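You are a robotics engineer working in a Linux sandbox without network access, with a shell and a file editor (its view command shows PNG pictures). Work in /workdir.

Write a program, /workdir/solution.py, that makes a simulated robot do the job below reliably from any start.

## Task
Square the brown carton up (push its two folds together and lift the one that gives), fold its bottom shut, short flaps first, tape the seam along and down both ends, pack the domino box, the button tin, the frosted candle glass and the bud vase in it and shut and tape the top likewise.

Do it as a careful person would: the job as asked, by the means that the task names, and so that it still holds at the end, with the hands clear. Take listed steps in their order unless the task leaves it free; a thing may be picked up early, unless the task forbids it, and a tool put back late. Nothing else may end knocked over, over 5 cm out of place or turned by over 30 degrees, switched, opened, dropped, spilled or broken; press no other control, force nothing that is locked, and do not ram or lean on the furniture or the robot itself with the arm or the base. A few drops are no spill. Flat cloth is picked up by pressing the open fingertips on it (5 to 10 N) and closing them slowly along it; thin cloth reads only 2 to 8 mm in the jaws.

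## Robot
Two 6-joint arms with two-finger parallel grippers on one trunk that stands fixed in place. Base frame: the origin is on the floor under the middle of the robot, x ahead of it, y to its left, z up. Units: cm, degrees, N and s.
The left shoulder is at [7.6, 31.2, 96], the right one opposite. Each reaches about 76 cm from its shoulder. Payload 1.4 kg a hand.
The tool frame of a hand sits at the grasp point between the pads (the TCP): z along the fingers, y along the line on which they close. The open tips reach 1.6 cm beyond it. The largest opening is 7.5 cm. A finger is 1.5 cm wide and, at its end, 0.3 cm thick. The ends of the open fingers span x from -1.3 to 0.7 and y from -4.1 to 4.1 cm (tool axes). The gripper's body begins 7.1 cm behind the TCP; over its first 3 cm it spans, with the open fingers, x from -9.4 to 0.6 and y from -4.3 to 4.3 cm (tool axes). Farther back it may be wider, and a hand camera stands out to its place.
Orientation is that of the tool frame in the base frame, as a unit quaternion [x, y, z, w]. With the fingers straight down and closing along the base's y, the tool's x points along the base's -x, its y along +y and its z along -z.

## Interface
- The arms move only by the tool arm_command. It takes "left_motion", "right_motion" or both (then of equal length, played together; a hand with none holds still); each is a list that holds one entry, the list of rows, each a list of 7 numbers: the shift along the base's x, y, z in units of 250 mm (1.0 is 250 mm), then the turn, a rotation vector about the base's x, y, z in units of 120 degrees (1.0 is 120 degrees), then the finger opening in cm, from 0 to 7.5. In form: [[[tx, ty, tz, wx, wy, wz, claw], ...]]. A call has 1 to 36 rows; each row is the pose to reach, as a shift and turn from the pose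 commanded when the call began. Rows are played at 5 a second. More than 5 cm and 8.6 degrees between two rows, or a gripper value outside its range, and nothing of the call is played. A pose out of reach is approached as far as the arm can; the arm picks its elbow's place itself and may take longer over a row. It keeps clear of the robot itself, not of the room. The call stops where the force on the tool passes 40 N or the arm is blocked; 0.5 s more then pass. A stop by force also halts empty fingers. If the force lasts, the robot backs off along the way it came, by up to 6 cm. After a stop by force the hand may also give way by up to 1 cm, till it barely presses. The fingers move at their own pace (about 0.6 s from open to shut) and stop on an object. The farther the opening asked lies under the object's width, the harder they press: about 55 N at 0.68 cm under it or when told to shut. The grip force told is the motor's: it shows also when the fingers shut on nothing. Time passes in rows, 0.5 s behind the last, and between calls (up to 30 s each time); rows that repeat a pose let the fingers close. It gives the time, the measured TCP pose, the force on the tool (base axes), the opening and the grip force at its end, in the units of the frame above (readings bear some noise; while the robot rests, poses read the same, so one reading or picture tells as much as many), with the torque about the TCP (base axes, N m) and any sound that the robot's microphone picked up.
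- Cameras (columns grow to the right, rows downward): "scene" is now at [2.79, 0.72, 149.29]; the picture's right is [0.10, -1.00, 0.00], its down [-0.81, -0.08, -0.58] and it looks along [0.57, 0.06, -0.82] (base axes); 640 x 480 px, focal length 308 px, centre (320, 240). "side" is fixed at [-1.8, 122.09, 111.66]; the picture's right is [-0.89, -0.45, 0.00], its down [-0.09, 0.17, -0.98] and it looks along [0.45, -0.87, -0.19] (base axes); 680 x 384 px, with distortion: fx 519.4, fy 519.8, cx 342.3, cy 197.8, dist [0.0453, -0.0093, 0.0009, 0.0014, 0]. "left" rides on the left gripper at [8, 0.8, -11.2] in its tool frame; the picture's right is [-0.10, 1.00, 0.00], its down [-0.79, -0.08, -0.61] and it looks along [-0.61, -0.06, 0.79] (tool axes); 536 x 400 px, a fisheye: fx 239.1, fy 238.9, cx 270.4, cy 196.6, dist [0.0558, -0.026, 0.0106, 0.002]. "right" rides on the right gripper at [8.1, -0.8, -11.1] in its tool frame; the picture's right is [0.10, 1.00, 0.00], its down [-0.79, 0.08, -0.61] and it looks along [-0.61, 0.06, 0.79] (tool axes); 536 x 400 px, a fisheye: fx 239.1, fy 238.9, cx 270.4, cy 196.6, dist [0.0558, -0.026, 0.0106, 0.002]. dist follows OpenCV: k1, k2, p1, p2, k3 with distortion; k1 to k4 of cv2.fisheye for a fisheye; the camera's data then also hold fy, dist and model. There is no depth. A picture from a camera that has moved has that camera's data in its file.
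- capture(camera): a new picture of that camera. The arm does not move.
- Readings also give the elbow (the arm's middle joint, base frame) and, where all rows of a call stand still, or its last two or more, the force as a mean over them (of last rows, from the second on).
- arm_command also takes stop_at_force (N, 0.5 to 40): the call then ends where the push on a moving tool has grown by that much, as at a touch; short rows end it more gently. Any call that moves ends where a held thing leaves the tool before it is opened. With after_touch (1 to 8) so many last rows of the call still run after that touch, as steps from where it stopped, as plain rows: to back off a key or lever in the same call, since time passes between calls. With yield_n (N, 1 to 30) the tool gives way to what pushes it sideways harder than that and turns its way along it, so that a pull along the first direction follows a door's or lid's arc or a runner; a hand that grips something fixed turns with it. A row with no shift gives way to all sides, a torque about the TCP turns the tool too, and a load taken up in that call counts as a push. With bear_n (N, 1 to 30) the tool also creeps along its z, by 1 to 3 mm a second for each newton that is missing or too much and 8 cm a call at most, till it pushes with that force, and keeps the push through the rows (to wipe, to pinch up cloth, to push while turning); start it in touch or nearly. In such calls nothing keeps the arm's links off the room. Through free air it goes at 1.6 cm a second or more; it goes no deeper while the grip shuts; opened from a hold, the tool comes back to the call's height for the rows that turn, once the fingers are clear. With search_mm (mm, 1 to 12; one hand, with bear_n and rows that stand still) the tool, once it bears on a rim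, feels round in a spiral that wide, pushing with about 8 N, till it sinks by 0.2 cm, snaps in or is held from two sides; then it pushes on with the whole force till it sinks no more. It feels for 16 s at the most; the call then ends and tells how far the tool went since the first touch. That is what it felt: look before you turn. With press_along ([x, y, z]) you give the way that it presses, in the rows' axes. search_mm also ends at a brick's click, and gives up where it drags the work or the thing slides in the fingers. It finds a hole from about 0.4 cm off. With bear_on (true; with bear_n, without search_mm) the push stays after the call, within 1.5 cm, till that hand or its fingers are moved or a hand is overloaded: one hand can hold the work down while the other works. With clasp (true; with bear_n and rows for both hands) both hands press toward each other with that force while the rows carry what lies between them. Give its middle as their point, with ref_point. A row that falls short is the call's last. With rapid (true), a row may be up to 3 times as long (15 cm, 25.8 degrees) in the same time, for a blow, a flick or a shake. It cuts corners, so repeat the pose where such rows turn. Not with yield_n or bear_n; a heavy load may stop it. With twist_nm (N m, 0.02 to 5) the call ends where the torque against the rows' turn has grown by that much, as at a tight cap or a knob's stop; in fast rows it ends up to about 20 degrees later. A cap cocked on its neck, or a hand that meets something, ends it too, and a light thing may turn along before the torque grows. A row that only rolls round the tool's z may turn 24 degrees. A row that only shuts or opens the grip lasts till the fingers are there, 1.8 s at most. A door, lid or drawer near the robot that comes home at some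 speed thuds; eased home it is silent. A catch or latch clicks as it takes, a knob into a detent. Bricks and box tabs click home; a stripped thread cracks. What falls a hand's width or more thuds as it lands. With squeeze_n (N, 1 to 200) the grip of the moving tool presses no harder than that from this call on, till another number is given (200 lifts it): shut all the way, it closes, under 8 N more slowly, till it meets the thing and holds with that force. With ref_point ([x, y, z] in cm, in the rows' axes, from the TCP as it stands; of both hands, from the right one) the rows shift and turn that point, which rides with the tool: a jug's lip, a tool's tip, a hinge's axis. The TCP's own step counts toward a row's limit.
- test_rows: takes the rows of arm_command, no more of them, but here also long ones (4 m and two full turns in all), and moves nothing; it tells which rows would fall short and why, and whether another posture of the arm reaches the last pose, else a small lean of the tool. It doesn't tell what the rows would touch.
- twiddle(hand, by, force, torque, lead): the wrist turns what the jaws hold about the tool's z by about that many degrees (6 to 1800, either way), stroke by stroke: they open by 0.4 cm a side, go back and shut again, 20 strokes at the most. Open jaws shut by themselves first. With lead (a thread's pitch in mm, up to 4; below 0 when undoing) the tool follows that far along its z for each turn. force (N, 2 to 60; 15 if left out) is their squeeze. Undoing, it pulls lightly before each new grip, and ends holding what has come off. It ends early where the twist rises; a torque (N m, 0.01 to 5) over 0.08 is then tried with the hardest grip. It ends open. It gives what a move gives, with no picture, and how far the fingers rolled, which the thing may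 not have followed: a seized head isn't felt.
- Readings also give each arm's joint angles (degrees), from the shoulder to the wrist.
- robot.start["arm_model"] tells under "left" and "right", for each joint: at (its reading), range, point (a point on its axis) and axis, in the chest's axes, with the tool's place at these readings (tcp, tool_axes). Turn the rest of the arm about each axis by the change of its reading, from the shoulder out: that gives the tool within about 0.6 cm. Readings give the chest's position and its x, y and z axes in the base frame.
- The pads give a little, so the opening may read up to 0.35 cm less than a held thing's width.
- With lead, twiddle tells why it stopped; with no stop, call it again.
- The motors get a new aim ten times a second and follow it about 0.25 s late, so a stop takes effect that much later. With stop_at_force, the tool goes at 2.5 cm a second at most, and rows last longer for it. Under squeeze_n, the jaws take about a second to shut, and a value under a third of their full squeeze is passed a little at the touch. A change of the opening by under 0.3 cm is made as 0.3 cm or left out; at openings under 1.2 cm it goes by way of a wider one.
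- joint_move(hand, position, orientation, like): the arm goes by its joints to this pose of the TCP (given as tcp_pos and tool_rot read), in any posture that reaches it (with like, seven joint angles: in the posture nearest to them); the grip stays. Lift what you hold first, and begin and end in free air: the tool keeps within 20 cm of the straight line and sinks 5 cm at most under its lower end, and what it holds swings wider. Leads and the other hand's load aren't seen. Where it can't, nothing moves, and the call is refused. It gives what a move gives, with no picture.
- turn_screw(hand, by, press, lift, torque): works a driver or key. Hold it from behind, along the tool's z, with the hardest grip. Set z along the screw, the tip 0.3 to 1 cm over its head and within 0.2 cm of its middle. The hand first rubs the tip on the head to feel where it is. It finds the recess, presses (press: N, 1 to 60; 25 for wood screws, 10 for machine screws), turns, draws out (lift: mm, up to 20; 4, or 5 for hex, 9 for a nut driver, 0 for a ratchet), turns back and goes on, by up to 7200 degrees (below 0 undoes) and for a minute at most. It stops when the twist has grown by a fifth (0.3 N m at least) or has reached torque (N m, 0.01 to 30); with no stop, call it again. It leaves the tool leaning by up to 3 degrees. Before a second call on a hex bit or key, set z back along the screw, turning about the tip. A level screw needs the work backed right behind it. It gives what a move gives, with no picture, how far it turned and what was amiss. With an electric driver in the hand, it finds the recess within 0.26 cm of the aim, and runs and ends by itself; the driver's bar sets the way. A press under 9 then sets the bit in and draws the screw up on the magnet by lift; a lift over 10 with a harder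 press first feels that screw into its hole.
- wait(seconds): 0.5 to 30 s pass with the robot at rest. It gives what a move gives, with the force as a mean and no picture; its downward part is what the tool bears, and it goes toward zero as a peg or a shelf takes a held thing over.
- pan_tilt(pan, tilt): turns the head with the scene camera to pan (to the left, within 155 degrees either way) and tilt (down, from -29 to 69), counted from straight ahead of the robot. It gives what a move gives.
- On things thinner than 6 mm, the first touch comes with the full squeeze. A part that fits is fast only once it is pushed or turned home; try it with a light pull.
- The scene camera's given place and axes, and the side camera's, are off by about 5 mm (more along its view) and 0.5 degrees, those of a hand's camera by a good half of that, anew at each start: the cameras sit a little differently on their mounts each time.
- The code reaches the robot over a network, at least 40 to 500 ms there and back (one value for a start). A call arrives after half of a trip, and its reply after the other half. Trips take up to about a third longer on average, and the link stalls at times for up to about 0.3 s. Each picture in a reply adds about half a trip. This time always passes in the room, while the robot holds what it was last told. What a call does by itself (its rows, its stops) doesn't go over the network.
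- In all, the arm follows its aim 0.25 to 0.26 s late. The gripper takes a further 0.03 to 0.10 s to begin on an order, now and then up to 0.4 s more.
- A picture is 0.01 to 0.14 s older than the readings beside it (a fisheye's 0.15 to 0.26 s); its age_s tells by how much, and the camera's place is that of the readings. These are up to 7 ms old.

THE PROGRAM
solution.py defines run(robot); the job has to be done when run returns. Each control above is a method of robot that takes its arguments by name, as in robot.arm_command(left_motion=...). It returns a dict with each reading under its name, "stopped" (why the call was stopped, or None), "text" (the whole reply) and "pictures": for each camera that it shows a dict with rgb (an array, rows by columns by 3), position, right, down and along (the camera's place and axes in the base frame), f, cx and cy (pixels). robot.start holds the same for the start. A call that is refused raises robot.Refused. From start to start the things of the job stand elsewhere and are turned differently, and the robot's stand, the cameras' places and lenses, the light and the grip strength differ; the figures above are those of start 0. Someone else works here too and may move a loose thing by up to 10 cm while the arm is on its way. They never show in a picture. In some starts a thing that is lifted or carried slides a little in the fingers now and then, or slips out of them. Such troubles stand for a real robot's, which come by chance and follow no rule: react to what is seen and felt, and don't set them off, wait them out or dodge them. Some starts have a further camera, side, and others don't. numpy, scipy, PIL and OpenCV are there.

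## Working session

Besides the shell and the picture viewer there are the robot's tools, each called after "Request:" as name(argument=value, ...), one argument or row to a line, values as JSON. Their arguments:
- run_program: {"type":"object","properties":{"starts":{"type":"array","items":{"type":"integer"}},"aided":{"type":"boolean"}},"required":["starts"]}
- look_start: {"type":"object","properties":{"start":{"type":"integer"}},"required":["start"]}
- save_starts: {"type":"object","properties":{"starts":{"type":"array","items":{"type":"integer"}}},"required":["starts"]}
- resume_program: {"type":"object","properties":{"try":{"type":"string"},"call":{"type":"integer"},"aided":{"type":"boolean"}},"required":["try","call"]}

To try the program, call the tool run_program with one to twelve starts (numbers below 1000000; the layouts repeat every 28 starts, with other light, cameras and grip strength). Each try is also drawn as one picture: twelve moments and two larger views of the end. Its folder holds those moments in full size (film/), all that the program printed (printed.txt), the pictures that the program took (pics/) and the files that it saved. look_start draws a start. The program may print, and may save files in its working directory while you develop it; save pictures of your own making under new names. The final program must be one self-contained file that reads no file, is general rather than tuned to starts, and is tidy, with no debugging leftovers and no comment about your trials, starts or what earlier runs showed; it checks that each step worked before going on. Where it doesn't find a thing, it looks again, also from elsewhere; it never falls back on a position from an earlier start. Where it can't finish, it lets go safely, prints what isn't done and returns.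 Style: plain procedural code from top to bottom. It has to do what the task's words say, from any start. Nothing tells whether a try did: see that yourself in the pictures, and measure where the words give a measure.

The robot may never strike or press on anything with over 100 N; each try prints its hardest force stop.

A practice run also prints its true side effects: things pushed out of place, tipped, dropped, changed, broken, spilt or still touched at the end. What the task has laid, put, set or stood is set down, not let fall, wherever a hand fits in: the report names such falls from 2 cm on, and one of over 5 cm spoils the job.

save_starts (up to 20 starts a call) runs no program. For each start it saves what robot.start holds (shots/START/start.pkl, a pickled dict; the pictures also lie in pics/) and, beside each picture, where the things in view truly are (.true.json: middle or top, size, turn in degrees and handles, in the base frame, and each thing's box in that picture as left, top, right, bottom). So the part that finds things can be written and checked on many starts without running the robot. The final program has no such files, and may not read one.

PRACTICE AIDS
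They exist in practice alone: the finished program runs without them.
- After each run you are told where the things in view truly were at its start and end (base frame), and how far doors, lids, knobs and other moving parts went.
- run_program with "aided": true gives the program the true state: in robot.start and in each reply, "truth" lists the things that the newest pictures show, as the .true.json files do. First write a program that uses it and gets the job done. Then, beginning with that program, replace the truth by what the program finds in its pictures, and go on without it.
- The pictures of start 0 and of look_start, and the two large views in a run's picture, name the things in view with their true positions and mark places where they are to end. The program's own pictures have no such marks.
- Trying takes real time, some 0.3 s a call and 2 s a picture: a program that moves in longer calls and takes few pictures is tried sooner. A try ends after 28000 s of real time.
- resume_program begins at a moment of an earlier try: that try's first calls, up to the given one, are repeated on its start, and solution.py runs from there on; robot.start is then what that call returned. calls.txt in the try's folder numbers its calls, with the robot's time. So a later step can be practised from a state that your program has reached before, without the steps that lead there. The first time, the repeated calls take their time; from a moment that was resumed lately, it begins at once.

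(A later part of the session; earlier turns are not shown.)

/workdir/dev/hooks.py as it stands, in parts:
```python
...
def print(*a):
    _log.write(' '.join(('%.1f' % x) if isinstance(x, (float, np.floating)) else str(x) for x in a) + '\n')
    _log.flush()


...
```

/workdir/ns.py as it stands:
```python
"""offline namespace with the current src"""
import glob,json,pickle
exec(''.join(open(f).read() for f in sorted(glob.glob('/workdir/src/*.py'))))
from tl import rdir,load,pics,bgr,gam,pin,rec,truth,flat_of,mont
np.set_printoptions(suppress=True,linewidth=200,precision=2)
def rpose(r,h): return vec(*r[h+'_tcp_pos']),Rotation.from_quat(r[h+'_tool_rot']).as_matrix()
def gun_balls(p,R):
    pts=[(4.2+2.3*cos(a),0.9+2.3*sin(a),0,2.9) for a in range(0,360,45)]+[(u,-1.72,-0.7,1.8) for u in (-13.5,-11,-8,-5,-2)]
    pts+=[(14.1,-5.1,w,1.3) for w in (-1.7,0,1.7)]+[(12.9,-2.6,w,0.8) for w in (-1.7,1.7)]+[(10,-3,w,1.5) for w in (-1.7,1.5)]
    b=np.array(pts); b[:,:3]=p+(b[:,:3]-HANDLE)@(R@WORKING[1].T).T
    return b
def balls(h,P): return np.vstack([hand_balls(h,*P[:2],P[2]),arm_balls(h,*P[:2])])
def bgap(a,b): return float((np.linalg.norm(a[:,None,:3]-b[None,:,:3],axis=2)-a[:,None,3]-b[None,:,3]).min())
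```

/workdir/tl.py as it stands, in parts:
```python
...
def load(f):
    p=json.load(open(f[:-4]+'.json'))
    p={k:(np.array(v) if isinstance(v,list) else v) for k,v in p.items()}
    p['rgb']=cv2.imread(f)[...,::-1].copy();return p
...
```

View /workdir/runs/121_start20/film.png

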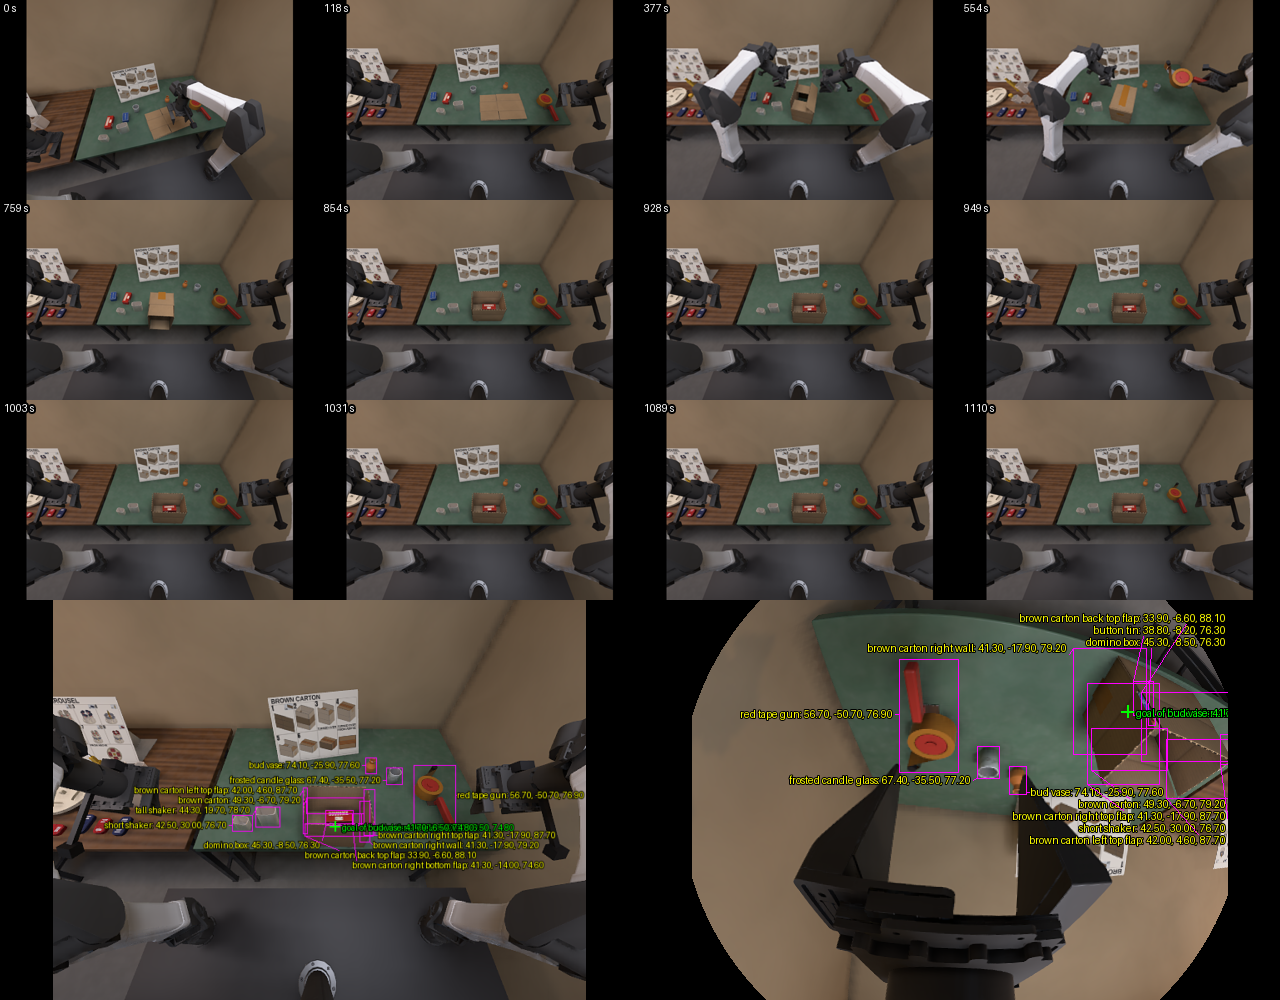

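```bash
cd /workdir && awk '/MARK 17/{c++} c>=1&&c<=4' runs/121_start20/log.txt | cut -c1-190 | grep -v 'see \|wall' | head -70; python - <<'E'
import pickle
f=open('/workdir/runs/121_start20/rec.pkl','rb'); last={}
while True:
    try: e=pickle.load(f)
    except EOFError: break
    for n in ('bud vase','tall shaker','button tin'):
        c=e['truth'].get(n,{}).get('centre')
        if c and (n not in last or max(abs(a-b) for a,b in zip(c,last[n]))>0.5): print(e['n'],n,c); last[n]=c
E
```

```text
MARK 17 pack bud vase 459 t=928
#460 capture scene
#461 capture scene
    look vase [-0.8, 0.7]; glass [-1.1, 1.0]; tall [-0.4, 0.5] -3; short [-0.5, 0.4] 2; gun [-0.8, 1.4] 0
pack hold [(2.37, 'right', (30, 48, 0.0, 0, 0))]
#462 t=934 | R [ 71.3 -24.4  84.7] e[0.1 0.1 0.5] r[ 0. -0. -0.] F[ 1.  0. -1.] g7.46  
#463 capture right
hand sees bud vase 4.8 [-1.9 -2.2  0. ] 0.0 [-0.4 -1.4 -1.3]
#464 t=936 | R [ 70.8 -25.3  79.6] e[-0.2  0.  -0.4] r[0. 0. 0.] F[-0. -0.  1.] g7.46  
#465 t=940 | R [ 70.8 -25.3  79.6] e[-0.2 -0.  -0.4] r[0. 0. 0.] F[-1. -0.  1.] g0.00  
width bud vase 0.0
    bud vase c=[73.0, -25.3, 77.6] y=-118.0 t=0
IN 
Trouble: the bud vase was missed
#466 t=945 | L [ 28.9  42.1 103.9] e[ 0.1  0.2 -0.1] r[ 0. -0.  0.] F[-0. -0.  1.] g7.46 | R [ 61.9 -26.6 102.7] e[-0.3  0.1 -1.3] r[-0.  2.  0.] F[-1. -0.  2.] g2.21  
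#467 t=948 | L [ 29.7  42.  105.9] e[-0.3 -0.  -0.1] r[0. 1. 0.] F[ 0. -0.  1.] g7.46 | R [ 30.  -41.9 106.2] e[0.  0.1 0.2] r[-0. -0. -0.] F[ 0. -0. -2.] g7.46  
MARK 17 pack bud vase 467 t=948
#468 capture scene
#469 capture scene
    look vase [-0.8, 0.7]; glass [-1.1, 1.0]; tall [-0.5, 0.5] -1; short [-0.6, 0.4] -0; gun [-0.8, 1.2] -0
pack hold [(2.37, 'right', (20, 48, 0.0, 0, 0))]
#470 t=954 | R [ 72.3 -24.4  84.4] e[0.1 0.2 0.2] r[ 0. -0.  0.] F[ 1. -0. -0.] g7.46  
#471 capture right
hand sees bud vase 5.9 [-0.7 -1.1  0. ] 0.0 [-0.  -0.9 -0.5]
#472 t=956 | R [ 72.  -24.9  80.5] e[-0.2  0.2 -0.1] r[ 0.  0. -0.] F[ 0. -0. -0.] g7.46  
#473 t=960 | R [ 72.3 -24.9  80.6] e[0.1 0.2 0.1] r[ 0. -0. -0.] F[-1. -0.  0.] g0.00  
width bud vase 0.0
    bud vase c=[74.0, -25.8, 77.6] y=-81.0 t=0
IN 
Trouble: the bud vase was missed
#474 t=965 | L [ 28.9  42.2 104. ] e[ 0.   0.2 -0. ] r[ 0. -0.  0.] F[-0. -0.  0.] g7.46 | R [ 63.3 -25.9 102.7] e[-0.3  0.1 -1.3] r[0. 2. 0.] F[-1. -1.  2.] g2.21  
#475 t=968 | L [ 29.7  42.  105.9] e[-0.3  0.  -0.1] r[-0.  1.  1.] F[ 0. -0.  0.] g7.46 | R [ 29.8 -42.  106. ] e[-0.2 -0.   0. ] r[-0. -0. -0.] F[ 0.  0. -0.] g7.49  
MARK 17 pack bud vase 475 t=968
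#476 capture scene
#477 capture scene
    look vase [-0.9, 0.7]; glass [-1.0, 1.0]; tall [-0.5, 0.5] 0; short [-0.6, 0.4] -0; gun [-0.7, 1.2] -0
pack hold [(np.float64(1.4928804024254463), 'right', (0, 48, 0.0, 0, 0))]
#478 t=974 | R [ 72.5 -25.   82.2] e[-0.7  0.2 -2. ] r[-0.  3. -0.] F[-0.  0.  3.] g7.49 stopped in row 21 (right hand): the arm was blocked; the commanded pose is now the measure 
IN pack:1704 take:783
Trouble: stopped in row 21 (right hand): the arm was blocked; the commanded pose is now the measured one
#479 t=979 | L [ 29.   42.1 104. ] e[0.1 0.1 0. ] r[ 0. -0.  0.] F[ 0. -0. -0.] g7.46 | R [ 62.6 -25.8 103.4] e[-0.1 -0.2 -0.6] r[-1.  1. -0.] F[-0.  0.  1.] g7.49  
#480 t=982 | L [ 29.8  41.9 106. ] e[-0.2 -0.1 -0. ] r[-0.  0.  1.] F[ 0.  0. -0.] g7.46 | R [ 30.  -42.1 106.4] e[-0.  -0.1  0.4] r[-0. -0. -1.] F[ 1. -0. -2.] g7.49  
MARK 17 pack bud vase 480 t=982
#481 capture scene
#482 capture scene
    look vase [-0.9, 0.7]; glass [-1.1, 1.0]; tall [-0.5, 0.5] -1; short [-0.6, 0.4] -0; gun [-0.8, 1.3] 1
pack hold [(np.float64(1.4928804024254463), 'right', (0, 48, 0.0, 0, 0))]
#483 t=988 | R [ 72.  -25.1  83. ] e[-1.2  0.1 -1.2] r[-0.  3.  0.] F[ 3.  0. -0.] g7.49  
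#484 capture right
hand sees bud vase -0.7 [-3.6 -1.1  0. ] 0.0 [-1.4 -1.2 -1.7]
#485 t=990 | R [ 72.7 -25.   80.2] e[-0.5  0.2 -0.6] r[-0.  1.  0.] F[ 1.  0. -0.] g7.49  
#486 t=994 | R [ 73.1 -25.1  80.7] e[-0.1  0.1 -0.1] r[-0. -0. -0.] F[-1.  0.  0.] g0.00  
width bud vase 0.0
    bud vase c=[74.3, -25.8, 77.7] y=-80.0 t=3
IN 
Trouble: the bud vase was missed
#487 t=999 | L [ 29.1  42.  104. ] e[0.1 0.1 0. ] r[0. 0. 0.] F[-0. -0.  0.] g7.46 | R [ 63.9 -25.9 102.8] e[-0.4 -0.2 -1.2] r[-0.  2. -1.] F[-1.  0.  2.] g2.21  
#488 t=1002 | L [ 29.9  42.  106. ] e[-0.1 -0.  -0.1] r[-0.  1.  0.] F[0. 0. 0.] g7.46 | R [ 29.9 -42.1 106.6] e[-0.1 -0.1  0.6] r[-0. -1. -1.] F[ 1. -0. -4.] g7.49  
0 bud vase [69.9, -25.3, 77.6]
0 tall shaker [46.5, 16.0, 78.7]
0 button tin [58.5, 14.8, 75.7]
28 button tin [58.5, 13.9, 75.8]
29 button tin [57.3, 14.4, 77.8]
30 button tin [50.3, 16.7, 100.0]
31 tall shaker [66.5, 79.5, 78.7]
31 button tin [58.1, 40.4, 83.6]
32 button tin [58.5, 40.4, 79.0]
33 button tin [58.8, 40.5, 76.0]
37 tall shaker [46.5, 16.0, 78.7]
56 tall shaker [66.5, 79.5, 78.7]
59 button tin [58.7, 41.3, 75.7]
60 button tin [58.5, 41.3, 78.5]
61 tall shaker [46.5, 16.0, 78.7]
61 button tin [59.1, 41.4, 100.5]
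62 tall shaker [66.5, 79.5, 78.7]
62 button tin [57.7, 40.3, 83.6]
63 button tin [58.0, 40.3, 79.0]
64 button tin [58.5, 40.3, 75.7]
68 tall shaker [46.5, 16.0, 78.7]
110 bud vase [70.7, -25.2, 77.6]
111 bud vase [72.0, -25.2, 77.6]
119 tall shaker [45.8, 17.1, 78.7]
388 tall shaker [45.6, 18.7, 78.7]
392 tall shaker [44.4, 19.7, 78.7]
416 tall shaker [66.5, 79.5, 78.7]
420 tall shaker [44.3, 19.7, 78.7]
424 tall shaker [66.5, 79.5, 78.7]
427 button tin [59.1, 41.4, 75.7]
428 button tin [58.9, 41.4, 78.6]
429 tall shaker [44.3, 19.7, 78.7]
429 button tin [59.4, 41.5, 100.4]
430 button tin [57.9, 33.6, 83.3]
431 button tin [58.1, 33.6, 78.8]
432 button tin [59.0, 33.6, 75.9]
440 button tin [54.1, 28.5, 75.7]
450 button tin [53.9, 28.5, 78.4]
451 button tin [50.2, 28.7, 98.8]
452 button tin [41.7, -9.3, 94.3]
453 button tin [38.5, -7.6, 79.3]
454 button tin [38.9, -8.2, 76.7]
465 bud vase [73.0, -25.3, 77.6]
473 bud vase [74.0, -25.8, 77.6]
```

```bash
cd /workdir && cat > t21.py <<'E'
"""takes: thing's true place before the grip in the hand's level axes (ahead, left), TCP height, width, shift by the grip"""
import sys,re,glob,pickle,numpy as np
from scipy.spatial.transform import Rotation as Ro
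rows={}
for d in sorted(sum((glob.glob('runs/'+a+'*') for a in sys.argv[2:]),[])):
    f=open(d+'/rec.pkl','rb'); E={}
    while True:
        try: e=pickle.load(f)
        except EOFError: break
        E[e['n']]=e
    n=0; seen=None
    for l in open(d+'/log.txt'):
        m=re.match(r'#(\d+) ',l)
        if m: n=int(m.group(1)); hand='left' if '| L' in l else 'right'
        if l.startswith('hand sees'): seen=l; n0=n
        m=re.match(r'width (.*) ([\d.]+)$',l)
        if m and sys.argv[1] in m.group(1) and n in E and n0 in E:
            name=m.group(1); key='red '+name if 'gun' in name else name
            try: a,b=np.array(E[n0]['truth'][key]['centre']),np.array(E[n]['truth'][key]['centre'])
            except KeyError: continue
            r=E[n]['r']; p=np.array(r[hand+'_tcp_pos']); R=Ro.from_quat(r[hand+'_tool_rot']).as_matrix()
            y=R[:,1]*[1,1,0]; y/=np.linalg.norm(y); x=np.cross(y,[0,0,1]); x*=-np.sign(x@R[:,0])
            W=np.array([*E[n0]['state']['WORLD'][name][0][:2],0])
            print('%-12s %s lean %2.0f r %2.0f | thing ahead %+.1f side %+.1f z %.1f | scene err %+.1f | w %4s | moved %+.1f %+.1f %+.1f tilt %s'%(d[5:],hand[0],np.degrees(np.arccos(-R[2,2])),np.hypot(p[0]-6,abs(p[1]-(30 if hand=='left' else -30))),(a-p)@x,(a-p)@y,p[2]-74,(W-a)@x,m.group(2),(b-a)@x,(b-a)@y,(b-a)[2],E[n]['truth'][key].get('tilt')), re.findall(r'\[.*?\]',seen)[-1])
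E
python t21.py vase 120 121 118 | cut -c1-150
```

```text
118_start16  r lean 36 r 54 | thing ahead -0.4 side +0.4 z 6.5 | scene err +0.2 | w 28.3 | moved +0.0 -0.4 +0.0 tilt 1 [0.3 0.  0.1]
118_start16  r lean 48 r 62 | thing ahead -0.2 side +0.3 z 6.7 | scene err +0.3 | w 28.0 | moved +0.0 -0.2 +0.1 tilt 2 [ 0.4 -0.3  0.4]
118_start17  r lean 35 r 53 | thing ahead -0.7 side +0.4 z 6.9 | scene err +0.4 | w 27.7 | moved +0.0 +0.0 +0.0 tilt 0 [1.1 0.2 0.3]
118_start22  r lean 35 r 42 | thing ahead -0.2 side +0.1 z 6.8 | scene err +0.1 | w 29.0 | moved +0.0 +0.0 +0.0 tilt 0 [ 1.4 -1.2  0.3]
118_start22  r lean 49 r 60 | thing ahead +0.9 side -0.5 z 7.3 | scene err -1.2 | w 28.3 | moved -0.0 +0.2 +0.1 tilt 4 [ 0.4 -0.4  0.9]
118_start23  r lean 35 r 47 | thing ahead -0.0 side +0.1 z 6.6 | scene err +0.0 | w 28.8 | moved +0.0 -0.1 +0.0 tilt 0 [ 1.1 -0.6  0.1]
118_start24  r lean 48 r 58 | thing ahead -0.5 side -0.1 z 7.0 | scene err +0.2 | w 27.5 | moved +0.0 +0.0 +0.0 tilt 0 [ 0.9 -0.4  0.5]
118_start4   r lean 35 r 51 | thing ahead -0.2 side +0.5 z 6.6 | scene err +0.0 | w 29.0 | moved +0.0 -0.3 +0.1 tilt 2 [0.  0.3 0.4]
118_start4   r lean 49 r 62 | thing ahead -0.8 side -0.3 z 7.3 | scene err +0.6 | w 27.4 | moved -0.0 +0.2 +0.1 tilt 2 [ 0.4 -0.2  0.8]
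120_start11  r lean 35 r 50 | thing ahead +0.0 side +0.0 z 6.4 | scene err +0.0 | w 28.3 | moved -0.0 +0.1 +0.1 tilt 1 [-0.1 -0.  -0. ]
120_start12  r lean 48 r 67 | thing ahead -0.1 side +0.3 z 6.8 | scene err -0.0 | w 28.9 | moved -0.0 -0.1 +0.1 tilt 1 [0.  0.4 0.3]
120_start17  r lean 35 r 53 | thing ahead -0.6 side +0.5 z 6.9 | scene err +0.3 | w 27.7 | moved +0.0 +0.0 +0.0 tilt 1 [1.  0.2 0.3]
120_start17  r lean 48 r 61 | thing ahead -0.3 side -0.0 z 6.8 | scene err +0.1 | w 28.5 | moved +0.1 +0.1 +0.1 tilt 3 [ 0.1 -0.8  0.5]
120_start18  r lean 45 r 62 | thing ahead -0.0 side -0.0 z 6.6 | scene err +0.0 | w 28.6 | moved +0.0 +0.0 +0.0 tilt 1 [-0.2  0.2  0.2]
120_start18  r lean 48 r 63 | thing ahead -0.2 side +0.2 z 6.5 | scene err +0.2 | w 28.4 | moved -0.0 -0.1 +0.1 tilt 2 [-0.4  0.5  0.3]
120_start23  r lean 35 r 47 | thing ahead -0.1 side +0.2 z 6.7 | scene err +0.0 | w 28.8 | moved -0.0 -0.1 +0.0 tilt 1 [ 1.1 -0.6  0.1]
120_start23  r lean 48 r 61 | thing ahead +0.1 side -0.3 z 6.3 | scene err -0.1 | w 28.8 | moved +0.0 +0.1 +0.1 tilt 2 [ 0.7 -0.6 -0. ]
120_start27  r lean 35 r 51 | thing ahead -0.3 side +0.0 z 6.6 | scene err +0.1 | w 28.2 | moved +0.0 -0.1 +0.0 tilt 1 [-0.3  0.  -0. ]
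120_start27  r lean 48 r 61 | thing ahead -0.1 side -0.3 z 7.0 | scene err -0.1 | w 28.9 | moved -0.0 +0.2 +0.1 tilt 3 [ 0.1 -0.2  0.3]
120_start3   r lean 35 r 46 | thing ahead +0.4 side +0.4 z 6.6 | scene err -0.1 | w 28.4 | moved +0.0 -0.4 +0.0 tilt 1 [ 0.4 -0.4 -0.5]
120_start5   r lean 35 r 55 | thing ahead +0.7 side -0.0 z 6.8 | scene err -0.8 | w 28.5 | moved +0.1 -0.1 +0.1 tilt 1 [0.2 0.1 0.2]
120_start5   r lean 48 r 62 | thing ahead +0.5 side +0.1 z 6.9 | scene err -0.7 | w 28.3 | moved +0.0 -0.2 +0.1 tilt 4 [0.1 0.8 0.3]
121_start11  r lean 35 r 50 | thing ahead -0.0 side +0.1 z 6.6 | scene err +0.0 | w 28.3 | moved +0.0 +0.0 +0.0 tilt 1 [-0.1 -0.  -0. ]
121_start11  r lean 49 r 59 | thing ahead -0.3 side -0.1 z 6.8 | scene err +0.1 | w 28.5 | moved +0.1 -0.1 +0.0 tilt 1 [-0.1 -0.1 -0. ]
121_start11  r lean 49 r 57 | thing ahead -0.2 side -0.2 z 6.7 | scene err +0.1 | w 28.7 | moved +0.0 +0.0 +0.0 tilt 1 [-0. -0. -0.]
121_start20  r lean 48 r 65 | thing ahead +1.1 side -0.5 z 5.6 | scene err -0.3 | w  0.0 | moved +0.8 -0.6 +0.0 tilt 0 [-0.4 -1.4 -1.3]
121_start20  r lean 48 r 67 | thing ahead +0.5 side -0.6 z 6.6 | scene err -0.5 | w  0.0 | moved +0.8 -0.8 +0.0 tilt 0 [-0.  -0.9 -0.5]
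121_start20  r lean 48 r 67 | thing ahead +1.0 side -0.8 z 6.7 | scene err -0.9 | w  0.0 | moved +0.2 +0.1 +0.1 tilt 3 [-1.4 -1.2 -1.7]
121_start20  r lean 47 r 67 | thing ahead +1.1 side -0.8 z 5.8 | scene err -0.8 | w  0.0 | moved +0.1 -0.1 +0.1 tilt 3 [-1.8 -0.8 -2.5]
121_start20  r lean 46 r 67 | thing ahead +1.5 side -0.9 z 5.0 | scene err -0.8 | w  0.0 | moved +0.0 +0.0 +0.0 tilt 0 [-1.6 -0.3 -2.3]
121_start20  r lean 46 r 67 | thing ahead +1.6 side -0.9 z 5.1 | scene err -0.9 | w  0.0 | moved +0.0 +0.0 +0.0 tilt 0 [-1.9 -1.4 -2.4]
121_start25  r lean 35 r 35 | thing ahead -0.1 side +0.2 z 6.7 | scene err +0.1 | w 27.8 | moved +0.0 -0.5 +0.0 tilt 0 [ 0.2 -0.  -0.1]
121_start25  r lean 36 r 62 | thing ahead -0.2 side -0.3 z 7.0 | scene err -0.4 | w 28.2 | moved +0.2 +0.3 +0.1 tilt 4 [0.7 0.1 1. ]
121_start25  r lean 49 r 62 | thing ahead +0.0 side -0.5 z 7.6 | scene err -0.6 | w 28.6 | moved -0.0 +0.2 +0.1 tilt 4 [0.4 0.3 1.1]
121_start28  r lean 35 r 60 | thing ahead -0.4 side +0.1 z 6.8 | scene err -0.1 | w 28.1 | moved +1.2 -0.2 +0.2 tilt 5 [0.8 0.4 1.1]
121_start28  r lean 49 r 64 | thing ahead -0.2 side +0.3 z 7.2 | scene err -0.3 | w 30.8 | moved +0.2 -0.3 +0.2 tilt 6 [0.6 0.  1. ]
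121_start3   r lean 35 r 46 | thing ahead +0.3 side +0.3 z 6.3 | scene err -0.1 | w 30.4 | moved +0.0 -0.3 +0.0 tilt 0 [ 0.4 -0.3 -0.4]
121_start3   r lean 49 r 62 | thing ahead -0.2 side +0.3 z 6.8 | scene err -0.1 | w 27.8 | moved -0.0 -0.4 +0.1 tilt 1 [0.2 0.  0.3]
121_start32  r lean 35 r 51 | thing ahead -0.2 side +0.4 z 6.6 | scene err -0.2 | w 28.9 | moved +0.0 -0.2 +0.1 tilt 2 [0.8 0.3 0.4]
121_start32  r lean 48 r 62 | thing ahead -0.0 side +0.4 z 6.9 | scene err -0.2 | w 28.3 | moved +0.1 -0.3 +0.1 tilt 3 [ 0.6 -0.2  0.7]
121_start35  r lean 52 r 68 | thing ahead -0.3 side -0.4 z 6.8 | scene err +0.2 | w 27.7 | moved +0.0 +0.1 +0.0 tilt 1 [-0.   0.8  0.5]
121_start35  r lean 48 r 62 | thing ahead -0.0 side -0.2 z 6.9 | scene err -0.1 | w 27.7 | moved +0.1 -0.1 +0.0 tilt 1 [-0.1  0.4  0.5]
121_start36  r lean 52 r 68 | thing ahead -0.9 side +0.1 z 6.3 | scene err +1.0 | w 27.0 | moved -0.1 -0.1 +0.0 tilt 1 [-0.1  0.3  0.1]
121_start36  r lean 48 r 62 | thing ahead -0.5 side +0.6 z 6.7 | scene err +0.5 | w 27.8 | moved -0.0 -0.3 +0.2 tilt 5 [-0.5  0.5  0.3]
121_start49  r lean 35 r 24 | thing ahead -0.5 side +0.5 z 6.5 | scene err +0.6 | w 28.0 | moved +0.1 -0.4 +0.1 tilt 2 [ 0.9 -0.3 -0.3]
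121_start49  r lean 48 r 61 | thing ahead +0.2 side -0.0 z 6.6 | scene err +0.1 | w 28.6 | moved +0.1 +0.1 +0.1 tilt 1 [ 0.4 -0.5 -0.2]
121_start49  r lean 48 r 60 | thing ahead +0.5 side -0.5 z 7.2 | scene err -0.6 | w 29.1 | moved +0.1 +0.3 +0.2 tilt 5 [ 0.3 -0.1  0.5]
121_start49  r lean 48 r 58 | thing ahead +0.6 side -0.4 z 6.7 | scene err -0.6 | w 28.6 | moved -0.0 +0.2 +0.1 tilt 4 [ 0.  -0.1  0.1]
121_start49  r lean 48 r 57 | thing ahead +0.2 side -0.3 z 7.2 | scene err -0.6 | w 28.6 | moved -0.1 +0.1 +0.1 tilt 2 [0.3 0.1 0.4]
121_start49  r lean 48 r 55 | thing ahead +0.5 side -0.3 z 7.1 | scene err -0.6 | w 28.6 | moved -0.1 +0.3 +0.1 tilt 3 [ 0.2 -0.2  0.4]
121_start50  r lean 35 r 42 | thing ahead -0.2 side +0.3 z 6.8 | scene err +0.1 | w 28.8 | moved -0.0 -0.1 +0.1 tilt 1 [ 0.6 -0.7 -0.1]
121_start50  r lean 48 r 61 | thing ahead -0.2 side -0.2 z 6.6 | scene err +0.2 | w 28.5 | moved +0.0 +0.0 +0.0 tilt 0 [ 0.2 -0.2  0. ]
121_start54  r lean 49 r 62 | thing ahead -0.5 side +0.3 z 6.7 | scene err -0.0 | w 28.3 | moved +0.2 -0.5 +0.1 tilt 3 [-0.4  0.5  0.5]
121_start6   r lean 49 r 68 | thing ahead -0.8 side -0.0 z 6.3 | scene err +0.3 | w 26.9 | moved -0.0 +0.5 +0.1 tilt 2 [ 0.6 -0.4  0.8]
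```

```bash
cd /workdir && (python t21.py tin 120 121; python t21.py domino 120 121) | grep -E 'lean 2[0-5] ' | cut -c1-150 | awk '{print}' | head -70
```

```text
120_start11  l lean 20 r 57 | thing ahead -3.7 side -0.5 z 2.9 | scene err -0.1 | w 51.7 | moved -0.1 +0.2 +0.0 tilt 0 [ 0.5 -0.4  0.5]
120_start11  l lean 20 r 56 | thing ahead -3.5 side -0.4 z 2.5 | scene err -0.0 | w 51.7 | moved +0.0 +0.0 +0.0 tilt 0 [ 0.4 -0.4  0.4]
120_start11  l lean 20 r 56 | thing ahead -5.7 side +7.2 z 2.1 | scene err +2.4 | w  0.0 | moved -0.7 +2.1 +0.0 tilt 0 [-0.6  6.   1. ]
120_start11  l lean 20 r 56 | thing ahead -3.8 side -0.4 z 2.6 | scene err +0.2 | w 51.5 | moved -0.1 +0.1 +0.0 tilt 0 [ 0.7 -0.3  0.5]
120_start11  l lean 21 r 56 | thing ahead -3.7 side -0.4 z 2.9 | scene err +0.0 | w 51.7 | moved -0.1 +0.1 +0.0 tilt 0 [ 0.6 -0.1  0.4]
120_start11  l lean 20 r 56 | thing ahead -3.7 side -0.3 z 2.7 | scene err +0.1 | w 51.7 | moved +0.0 +0.1 +0.0 tilt 0 [ 0.8 -0.2  0.6]
120_start11  l lean 21 r 57 | thing ahead -4.0 side -0.2 z 2.6 | scene err +0.3 | w 51.5 | moved -0.0 -0.1 +0.0 tilt 0 [ 0.6 -0.2  0.4]
120_start11  l lean 20 r 56 | thing ahead -3.5 side -0.3 z 2.2 | scene err +0.2 | w 50.7 | moved -0.1 -0.1 +0.1 tilt 2 [ 0.4 -0.2  0.3]
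120_start12  l lean 21 r 51 | thing ahead -4.0 side +0.2 z 2.4 | scene err +0.8 | w 51.8 | moved +0.0 +0.1 +0.0 tilt 0 [-0.4  0.  -0.2]
120_start17  l lean 20 r 51 | thing ahead -3.0 side -0.3 z 2.9 | scene err -0.7 | w 51.7 | moved -0.0 +0.3 +0.0 tilt 0 [ 1.  -0.2  0.5]
120_start18  l lean 20 r 48 | thing ahead -4.1 side +0.1 z 2.9 | scene err +0.1 | w 51.2 | moved +0.0 +0.0 +0.0 tilt 0 [0.7 0.2 0.4]
120_start23  l lean 20 r 55 | thing ahead -3.3 side +0.4 z 2.7 | scene err -0.4 | w 51.9 | moved -0.1 -0.2 +0.0 tilt 0 [ 0.7 -0.   0.6]
120_start27  l lean 21 r 50 | thing ahead -4.0 side -0.5 z 2.7 | scene err +0.4 | w 51.5 | moved -0.1 +0.3 +0.0 tilt 0 [0.1 0.  0.1]
120_start3   l lean 20 r 51 | thing ahead -3.4 side -0.3 z 2.9 | scene err -0.3 | w 52.5 | moved -0.0 +0.3 +0.0 tilt 0 [ 0.3 -0.4  0.4]
120_start3   l lean 21 r 51 | thing ahead -3.7 side -0.3 z 2.7 | scene err -0.3 | w 52.2 | moved +0.0 +0.4 +0.0 tilt 0 [ 0.3 -0.5  0.4]
120_start5   l lean 20 r 49 | thing ahead -3.2 side -0.2 z 2.8 | scene err -0.3 | w 51.7 | moved -0.1 +0.1 +0.0 tilt 0 [1.  0.5 0.3]
121_start11  l lean 20 r 56 | thing ahead -3.4 side -0.3 z 2.5 | scene err -0.0 | w 51.7 | moved +0.0 +0.0 +0.0 tilt 0 [ 0.1 -0.5  0.2]
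121_start20  l lean 24 r 58 | thing ahead -4.1 side +0.0 z 4.5 | scene err -0.5 | w  0.0 | moved +0.5 +0.4 +0.0 tilt 0 [-2.5 -2.1 -0.9]
121_start20  l lean 21 r 51 | thing ahead -2.5 side +0.1 z 2.8 | scene err -1.2 | w 52.2 | moved -0.1 +0.1 +0.0 tilt 1 [ 0.7 -0.3  0.6]
121_start25  l lean 21 r 50 | thing ahead -3.7 side +0.3 z 2.6 | scene err +0.2 | w 51.5 | moved -0.0 -0.3 +0.0 tilt 0 [0.9 0.9 0.2]
121_start28  l lean 20 r 56 | thing ahead -3.1 side -0.3 z 2.1 | scene err -0.4 | w 51.0 | moved -0.0 +0.2 +0.0 tilt 0 [ 0.4 -0.4  0.4]
121_start28  l lean 20 r 56 | thing ahead -3.1 side -0.4 z 2.3 | scene err -0.4 | w 51.6 | moved +0.1 +0.2 +0.0 tilt 0 [ 0.4 -0.3  0.4]
121_start3   l lean 21 r 51 | thing ahead -3.8 side -0.2 z 2.7 | scene err -0.2 | w 51.6 | moved -0.0 +0.1 +0.0 tilt 0 [ 0.3 -0.4  0.3]
121_start32  l lean 21 r 48 | thing ahead -4.0 side -0.6 z 2.7 | scene err +0.5 | w 51.2 | moved +0.0 +0.2 +0.0 tilt 0 [ 0.2 -0.2  0.1]
121_start35  l lean 20 r 55 | thing ahead -3.5 side +0.1 z 2.2 | scene err +0.4 | w 50.7 | moved +0.0 +0.0 +0.0 tilt 0 [-0.1 -0.  -0.1]
121_start36  l lean 21 r 55 | thing ahead -3.8 side -0.3 z 2.8 | scene err +0.2 | w 51.6 | moved -0.1 +0.4 +0.0 tilt 0 [-0.2 -0.6  0.2]
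121_start49  l lean 21 r 56 | thing ahead -4.5 side -0.5 z 2.4 | scene err +1.3 | w 51.8 | moved +0.1 -0.1 +0.0 tilt 1 [-0.1  0.  -0.1]
121_start50  l lean 21 r 50 | thing ahead -4.0 side -0.1 z 3.0 | scene err +0.2 | w 51.8 | moved -0.1 +0.4 +0.0 tilt 0 [ 0.9 -0.7  0.5]
121_start54  l lean 23 r 50 | thing ahead -2.5 side -6.0 z 5.0 | scene err -2.5 | w  0.0 | moved +0.9 +2.5 +0.9 tilt 26 [ 0.8 -1.9  1.2]
121_start54  l lean 20 r 51 | thing ahead -4.0 side -0.4 z 2.9 | scene err +0.1 | w 51.6 | moved +0.0 +0.0 +0.0 tilt 0 [0.7 0.3 0.4]
121_start54  l lean 20 r 52 | thing ahead -3.8 side -0.1 z 2.7 | scene err +0.2 | w 51.0 | moved +0.0 +0.2 +0.0 tilt 0 [ 0.6 -0.1  0.4]
121_start6   l lean 21 r 55 | thing ahead -3.5 side +0.1 z 3.1 | scene err -0.6 | w 51.6 | moved -0.1 +0.4 +0.0 tilt 0 [ 0.9 -0.4  0.7]
120_start11  l lean 25 r 57 | thing ahead -4.5 side -0.5 z 2.7 | scene err +0.3 | w 49.6 | moved -0.1 +0.0 +0.0 tilt 0 [-0.1 -0.4 -0.1]
120_start12  l lean 24 r 56 | thing ahead -4.2 side +0.1 z 2.0 | scene err +0.6 | w 49.2 | moved -0.0 -0.1 +0.0 tilt 0 [-1.1  0.4 -0.6]
120_start17  l lean 24 r 41 | thing ahead -4.6 side +0.4 z 2.9 | scene err +0.3 | w 48.6 | moved -0.0 -0.1 +0.0 tilt 0 [1.3 0.3 0.3]
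120_start18  l lean 25 r 56 | thing ahead -4.2 side -0.2 z 2.6 | scene err +0.0 | w 49.2 | moved -0.0 -0.1 +0.0 tilt 0 [-0.6  0.  -0.3]
120_start23  l lean 24 r 51 | thing ahead -4.0 side +0.4 z 2.7 | scene err -0.3 | w 49.2 | moved +0.1 +0.1 +0.0 tilt 0 [1.1 1.  0.4]
120_start27  l lean 24 r 57 | thing ahead -4.6 side +0.2 z 2.4 | scene err +0.3 | w 49.4 | moved +0.0 +0.0 +0.0 tilt 0 [ 0.1 -0.2  0. ]
120_start3   l lean 24 r 57 | thing ahead -5.0 side -0.3 z 2.5 | scene err +0.5 | w 49.3 | moved -0.1 +0.1 +0.0 tilt 0 [ 0.4 -0.2  0.3]
120_start5   l lean 24 r 57 | thing ahead -4.4 side +0.4 z 2.9 | scene err -0.4 | w 48.8 | moved -0.0 -0.2 +0.0 tilt 0 [0.8 0.3 0.5]
121_start11  l lean 24 r 58 | thing ahead -4.7 side -0.5 z 2.3 | scene err +0.3 | w 49.6 | moved -0.1 +0.1 +0.0 tilt 0 [ 0.6 -0.1  0.4]
121_start20  l lean 25 r 54 | thing ahead -3.0 side -0.2 z 2.3 | scene err -0.5 | w 49.3 | moved -0.0 +0.2 +0.0 tilt 0 [-0.8 -0.5 -0.4]
121_start25  l lean 24 r 55 | thing ahead -7.1 side +3.7 z 2.3 | scene err +3.3 | w  0.0 | moved +0.0 +0.0 +0.0 tilt 0 [ 0.4  1.2 -0.1]
121_start25  l lean 24 r 53 | thing ahead -3.3 side +0.2 z 2.6 | scene err -0.5 | w 49.9 | moved -0.1 -0.0 +0.0 tilt 0 [ 0.2  1.4 -0.2]
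121_start28  l lean 24 r 57 | thing ahead -3.5 side -0.1 z 2.1 | scene err -0.1 | w 48.9 | moved -0.0 +0.1 +0.0 tilt 0 [-0.5 -0.1 -0.3]
121_start3   l lean 24 r 56 | thing ahead -5.0 side -0.2 z 2.6 | scene err +0.7 | w 49.0 | moved +0.0 +0.1 +0.0 tilt 0 [ 0.2 -0.3  0.1]
121_start32  l lean 24 r 56 | thing ahead -4.2 side -0.3 z 2.4 | scene err +0.3 | w 49.7 | moved +0.0 +0.0 +0.0 tilt 0 [ 0.2 -0.1  0.2]
121_start35  l lean 24 r 56 | thing ahead -4.2 side +0.1 z 2.2 | scene err +0.4 | w 48.5 | moved +0.0 -0.1 +0.0 tilt 0 [-0.3  0.1 -0.2]
121_start36  l lean 25 r 52 | thing ahead -4.1 side -0.7 z 2.5 | scene err +0.3 | w 48.9 | moved +0.0 +0.3 +0.0 tilt 0 [-0.7 -0.1 -0.4]
121_start49  l lean 25 r 46 | thing ahead -5.2 side -0.5 z 2.8 | scene err +0.8 | w 49.3 | moved +0.0 +0.1 +0.0 tilt 0 [ 0.4 -0.2  0.3]
121_start50  l lean 25 r 51 | thing ahead -3.7 side -0.2 z 2.7 | scene err -0.4 | w 50.9 | moved -0.0 +0.1 +0.0 tilt 0 [0. 0. 0.]
121_start54  l lean 24 r 58 | thing ahead -4.4 side -0.2 z 2.4 | scene err +0.2 | w 48.8 | moved -0.1 +0.2 +0.0 tilt 0 [ 0.7 -0.2  0.6]
121_start6   l lean 24 r 53 | thing ahead -4.1 side +0.1 z 2.7 | scene err -0.1 | w 49.2 | moved -0.0 +0.3 +0.0 tilt 0 [ 0.2 -0.6  0.3]
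121_start6   l lean 25 r 53 | thing ahead -3.9 side +0.2 z 2.6 | scene err -0.2 | w 49.9 | moved -0.0 +0.2 +0.0 tilt 0 [-0.5 -0.9 -0. ]
```

```bash
cd /workdir && grep -B3 -A6 'hand sees button tin' runs/121_start54/log.txt | grep -v 'look\|see [0-9]' | tail -32 | head -12 | cut -c1-170; grep -B3 -A6 'hand sees domino' runs/121_start25/log.txt | head -11 | cut -c1-170; cat ev.py | head -50; ls runs/121_start25/pics | head -5
```

```text
pack hold [(np.float64(1.7315915356480385), 'left', (0, 20, 3.2, 0, 0))]
#517 t=991 | L [52.  45.7 80.3] e[-0.2 -0.1 -0.1] r[0. 1. 0.] F[ 0. -0. -0.] g7.48  
#518 capture left
hand sees button tin 6.5 [ 1.7 -2.2  0. ] -4.5 [ 0.8 -1.9  1.2]
#519 t=993 | L [53.  44.7 79.1] e[0.3 0.1 1.8] r[ 0. -0.  0.] F[ 3.  0. -7.] g7.48  
#520 t=997 | L [54.  45.1 79. ] e[1.3 0.5 1.7] r[ 2. -3.  1.] F[ 1. -0. -5.] g0.00  
width button tin 0.0
    button tin c=[52.2, 41.8, 76.6] y=173.0 t=26
IN 
Trouble: the button tin was missed
--
pack hold [(np.float64(1.7315915356480385), 'left', (0, 20, 3.2, 0, 0))]
plan domino box ('left', (0, 52, 3.5, 12, 0), (array([58., 25.]), np.float64(-30.49232455712744)))
#55 t=90 | L [65.2 19.7 79.4] e[-0.6  0.1 -1. ] r[-0.  2.  0.] F[0. 0. 1.] g7.46  
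#56 capture left
hand sees domino box 6.8 [1.2 0.4 0. ] 1.5 [1.  0.7 0.1]
#57 t=91 | L [66.3 20.  76.8] e[-0.1  0.   0.1] r[ 0. -0.  0.] F[-0. -0. -0.] g7.46  
#58 t=94 | L [66.5 20.  76.5] e[ 0.1  0.  -0.2] r[ 0. -1. -0.] F[-1.  0.  1.] g4.93  
width domino box 49.3
    domino box c=[64.6, 23.5, 75.7] y=116.0 t=0
#59 t=95 | L [66.7 19.9 79.5] e[ 0.3 -0.  -0.2] r[ 0. -1. -0.] F[-1.  1.  1.] g4.93  
#60 t=97 | L [ 59.8  20.9 101.4] e[ 0.4 -0.2  0.4] r[ 0. -1. -0.] F[-0.  0. -0.] g4.93  
--
import ns,re; from ns import *
def caps(run,cam='scene'):
    d=rdir(run)
    nums=[int(m.group(1)) for m in re.finditer(r'#(\d+) capture '+cam,open(d+'/log.txt').read())]
    fs=[f for f in pics(run,cam) if '/000_' not in f][-len(nums):] if nums else []
    R={}
    for e in rec(run): R.setdefault(e['n'],e)
    return [(n,f,R[n]) for n,f in zip(nums,fs)]
def draw(raw,p,best,size=300):
    P=carton_panels(best)[0]; q=project(p,P.reshape(-1,3)); c=(q.min(0)+q.max(0))/2; h=max(np.ptp(q,axis=0))/2+14; k=size/2/h
    a=cv2.warpAffine(gam(bgr(raw['rgb']),0.75),np.column_stack([np.eye(2),h-c])*k,(size,size),flags=cv2.INTER_CUBIC)
    m=P.mean(1); v=dict(p,tints=a,f=p['f']*k,cx=(p['cx']-c[0]+h)*k,cy=(p['cy']-c[1]+h)*k)
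    lab=paint(v,P[np.argsort(m[:,2]-np.linalg.norm(m-p['position'],axis=1))])
    a[:-1,:-1][(lab[1:,:-1]!=lab[:-1,:-1])|(lab[:-1,1:]!=lab[:-1,:-1])]=(255,0,0)
    return a
def restore(e):
    for k,v in e['state'].items():
        if k in('PACKED','OFFSET','GUESSES'): getattr(ns,k)[:]=v
        elif hasattr(ns,k): getattr(ns,k).clear(); getattr(ns,k).update(v)
    for c in [CARTON]+GUESSES:
        if c: c['stance']=next(s for s in (LYING,STANDING,ON_END) if np.allclose(s,c['stance']))
000_left.json
000_left.png
000_right.json
000_right.png
000_scene.json
```

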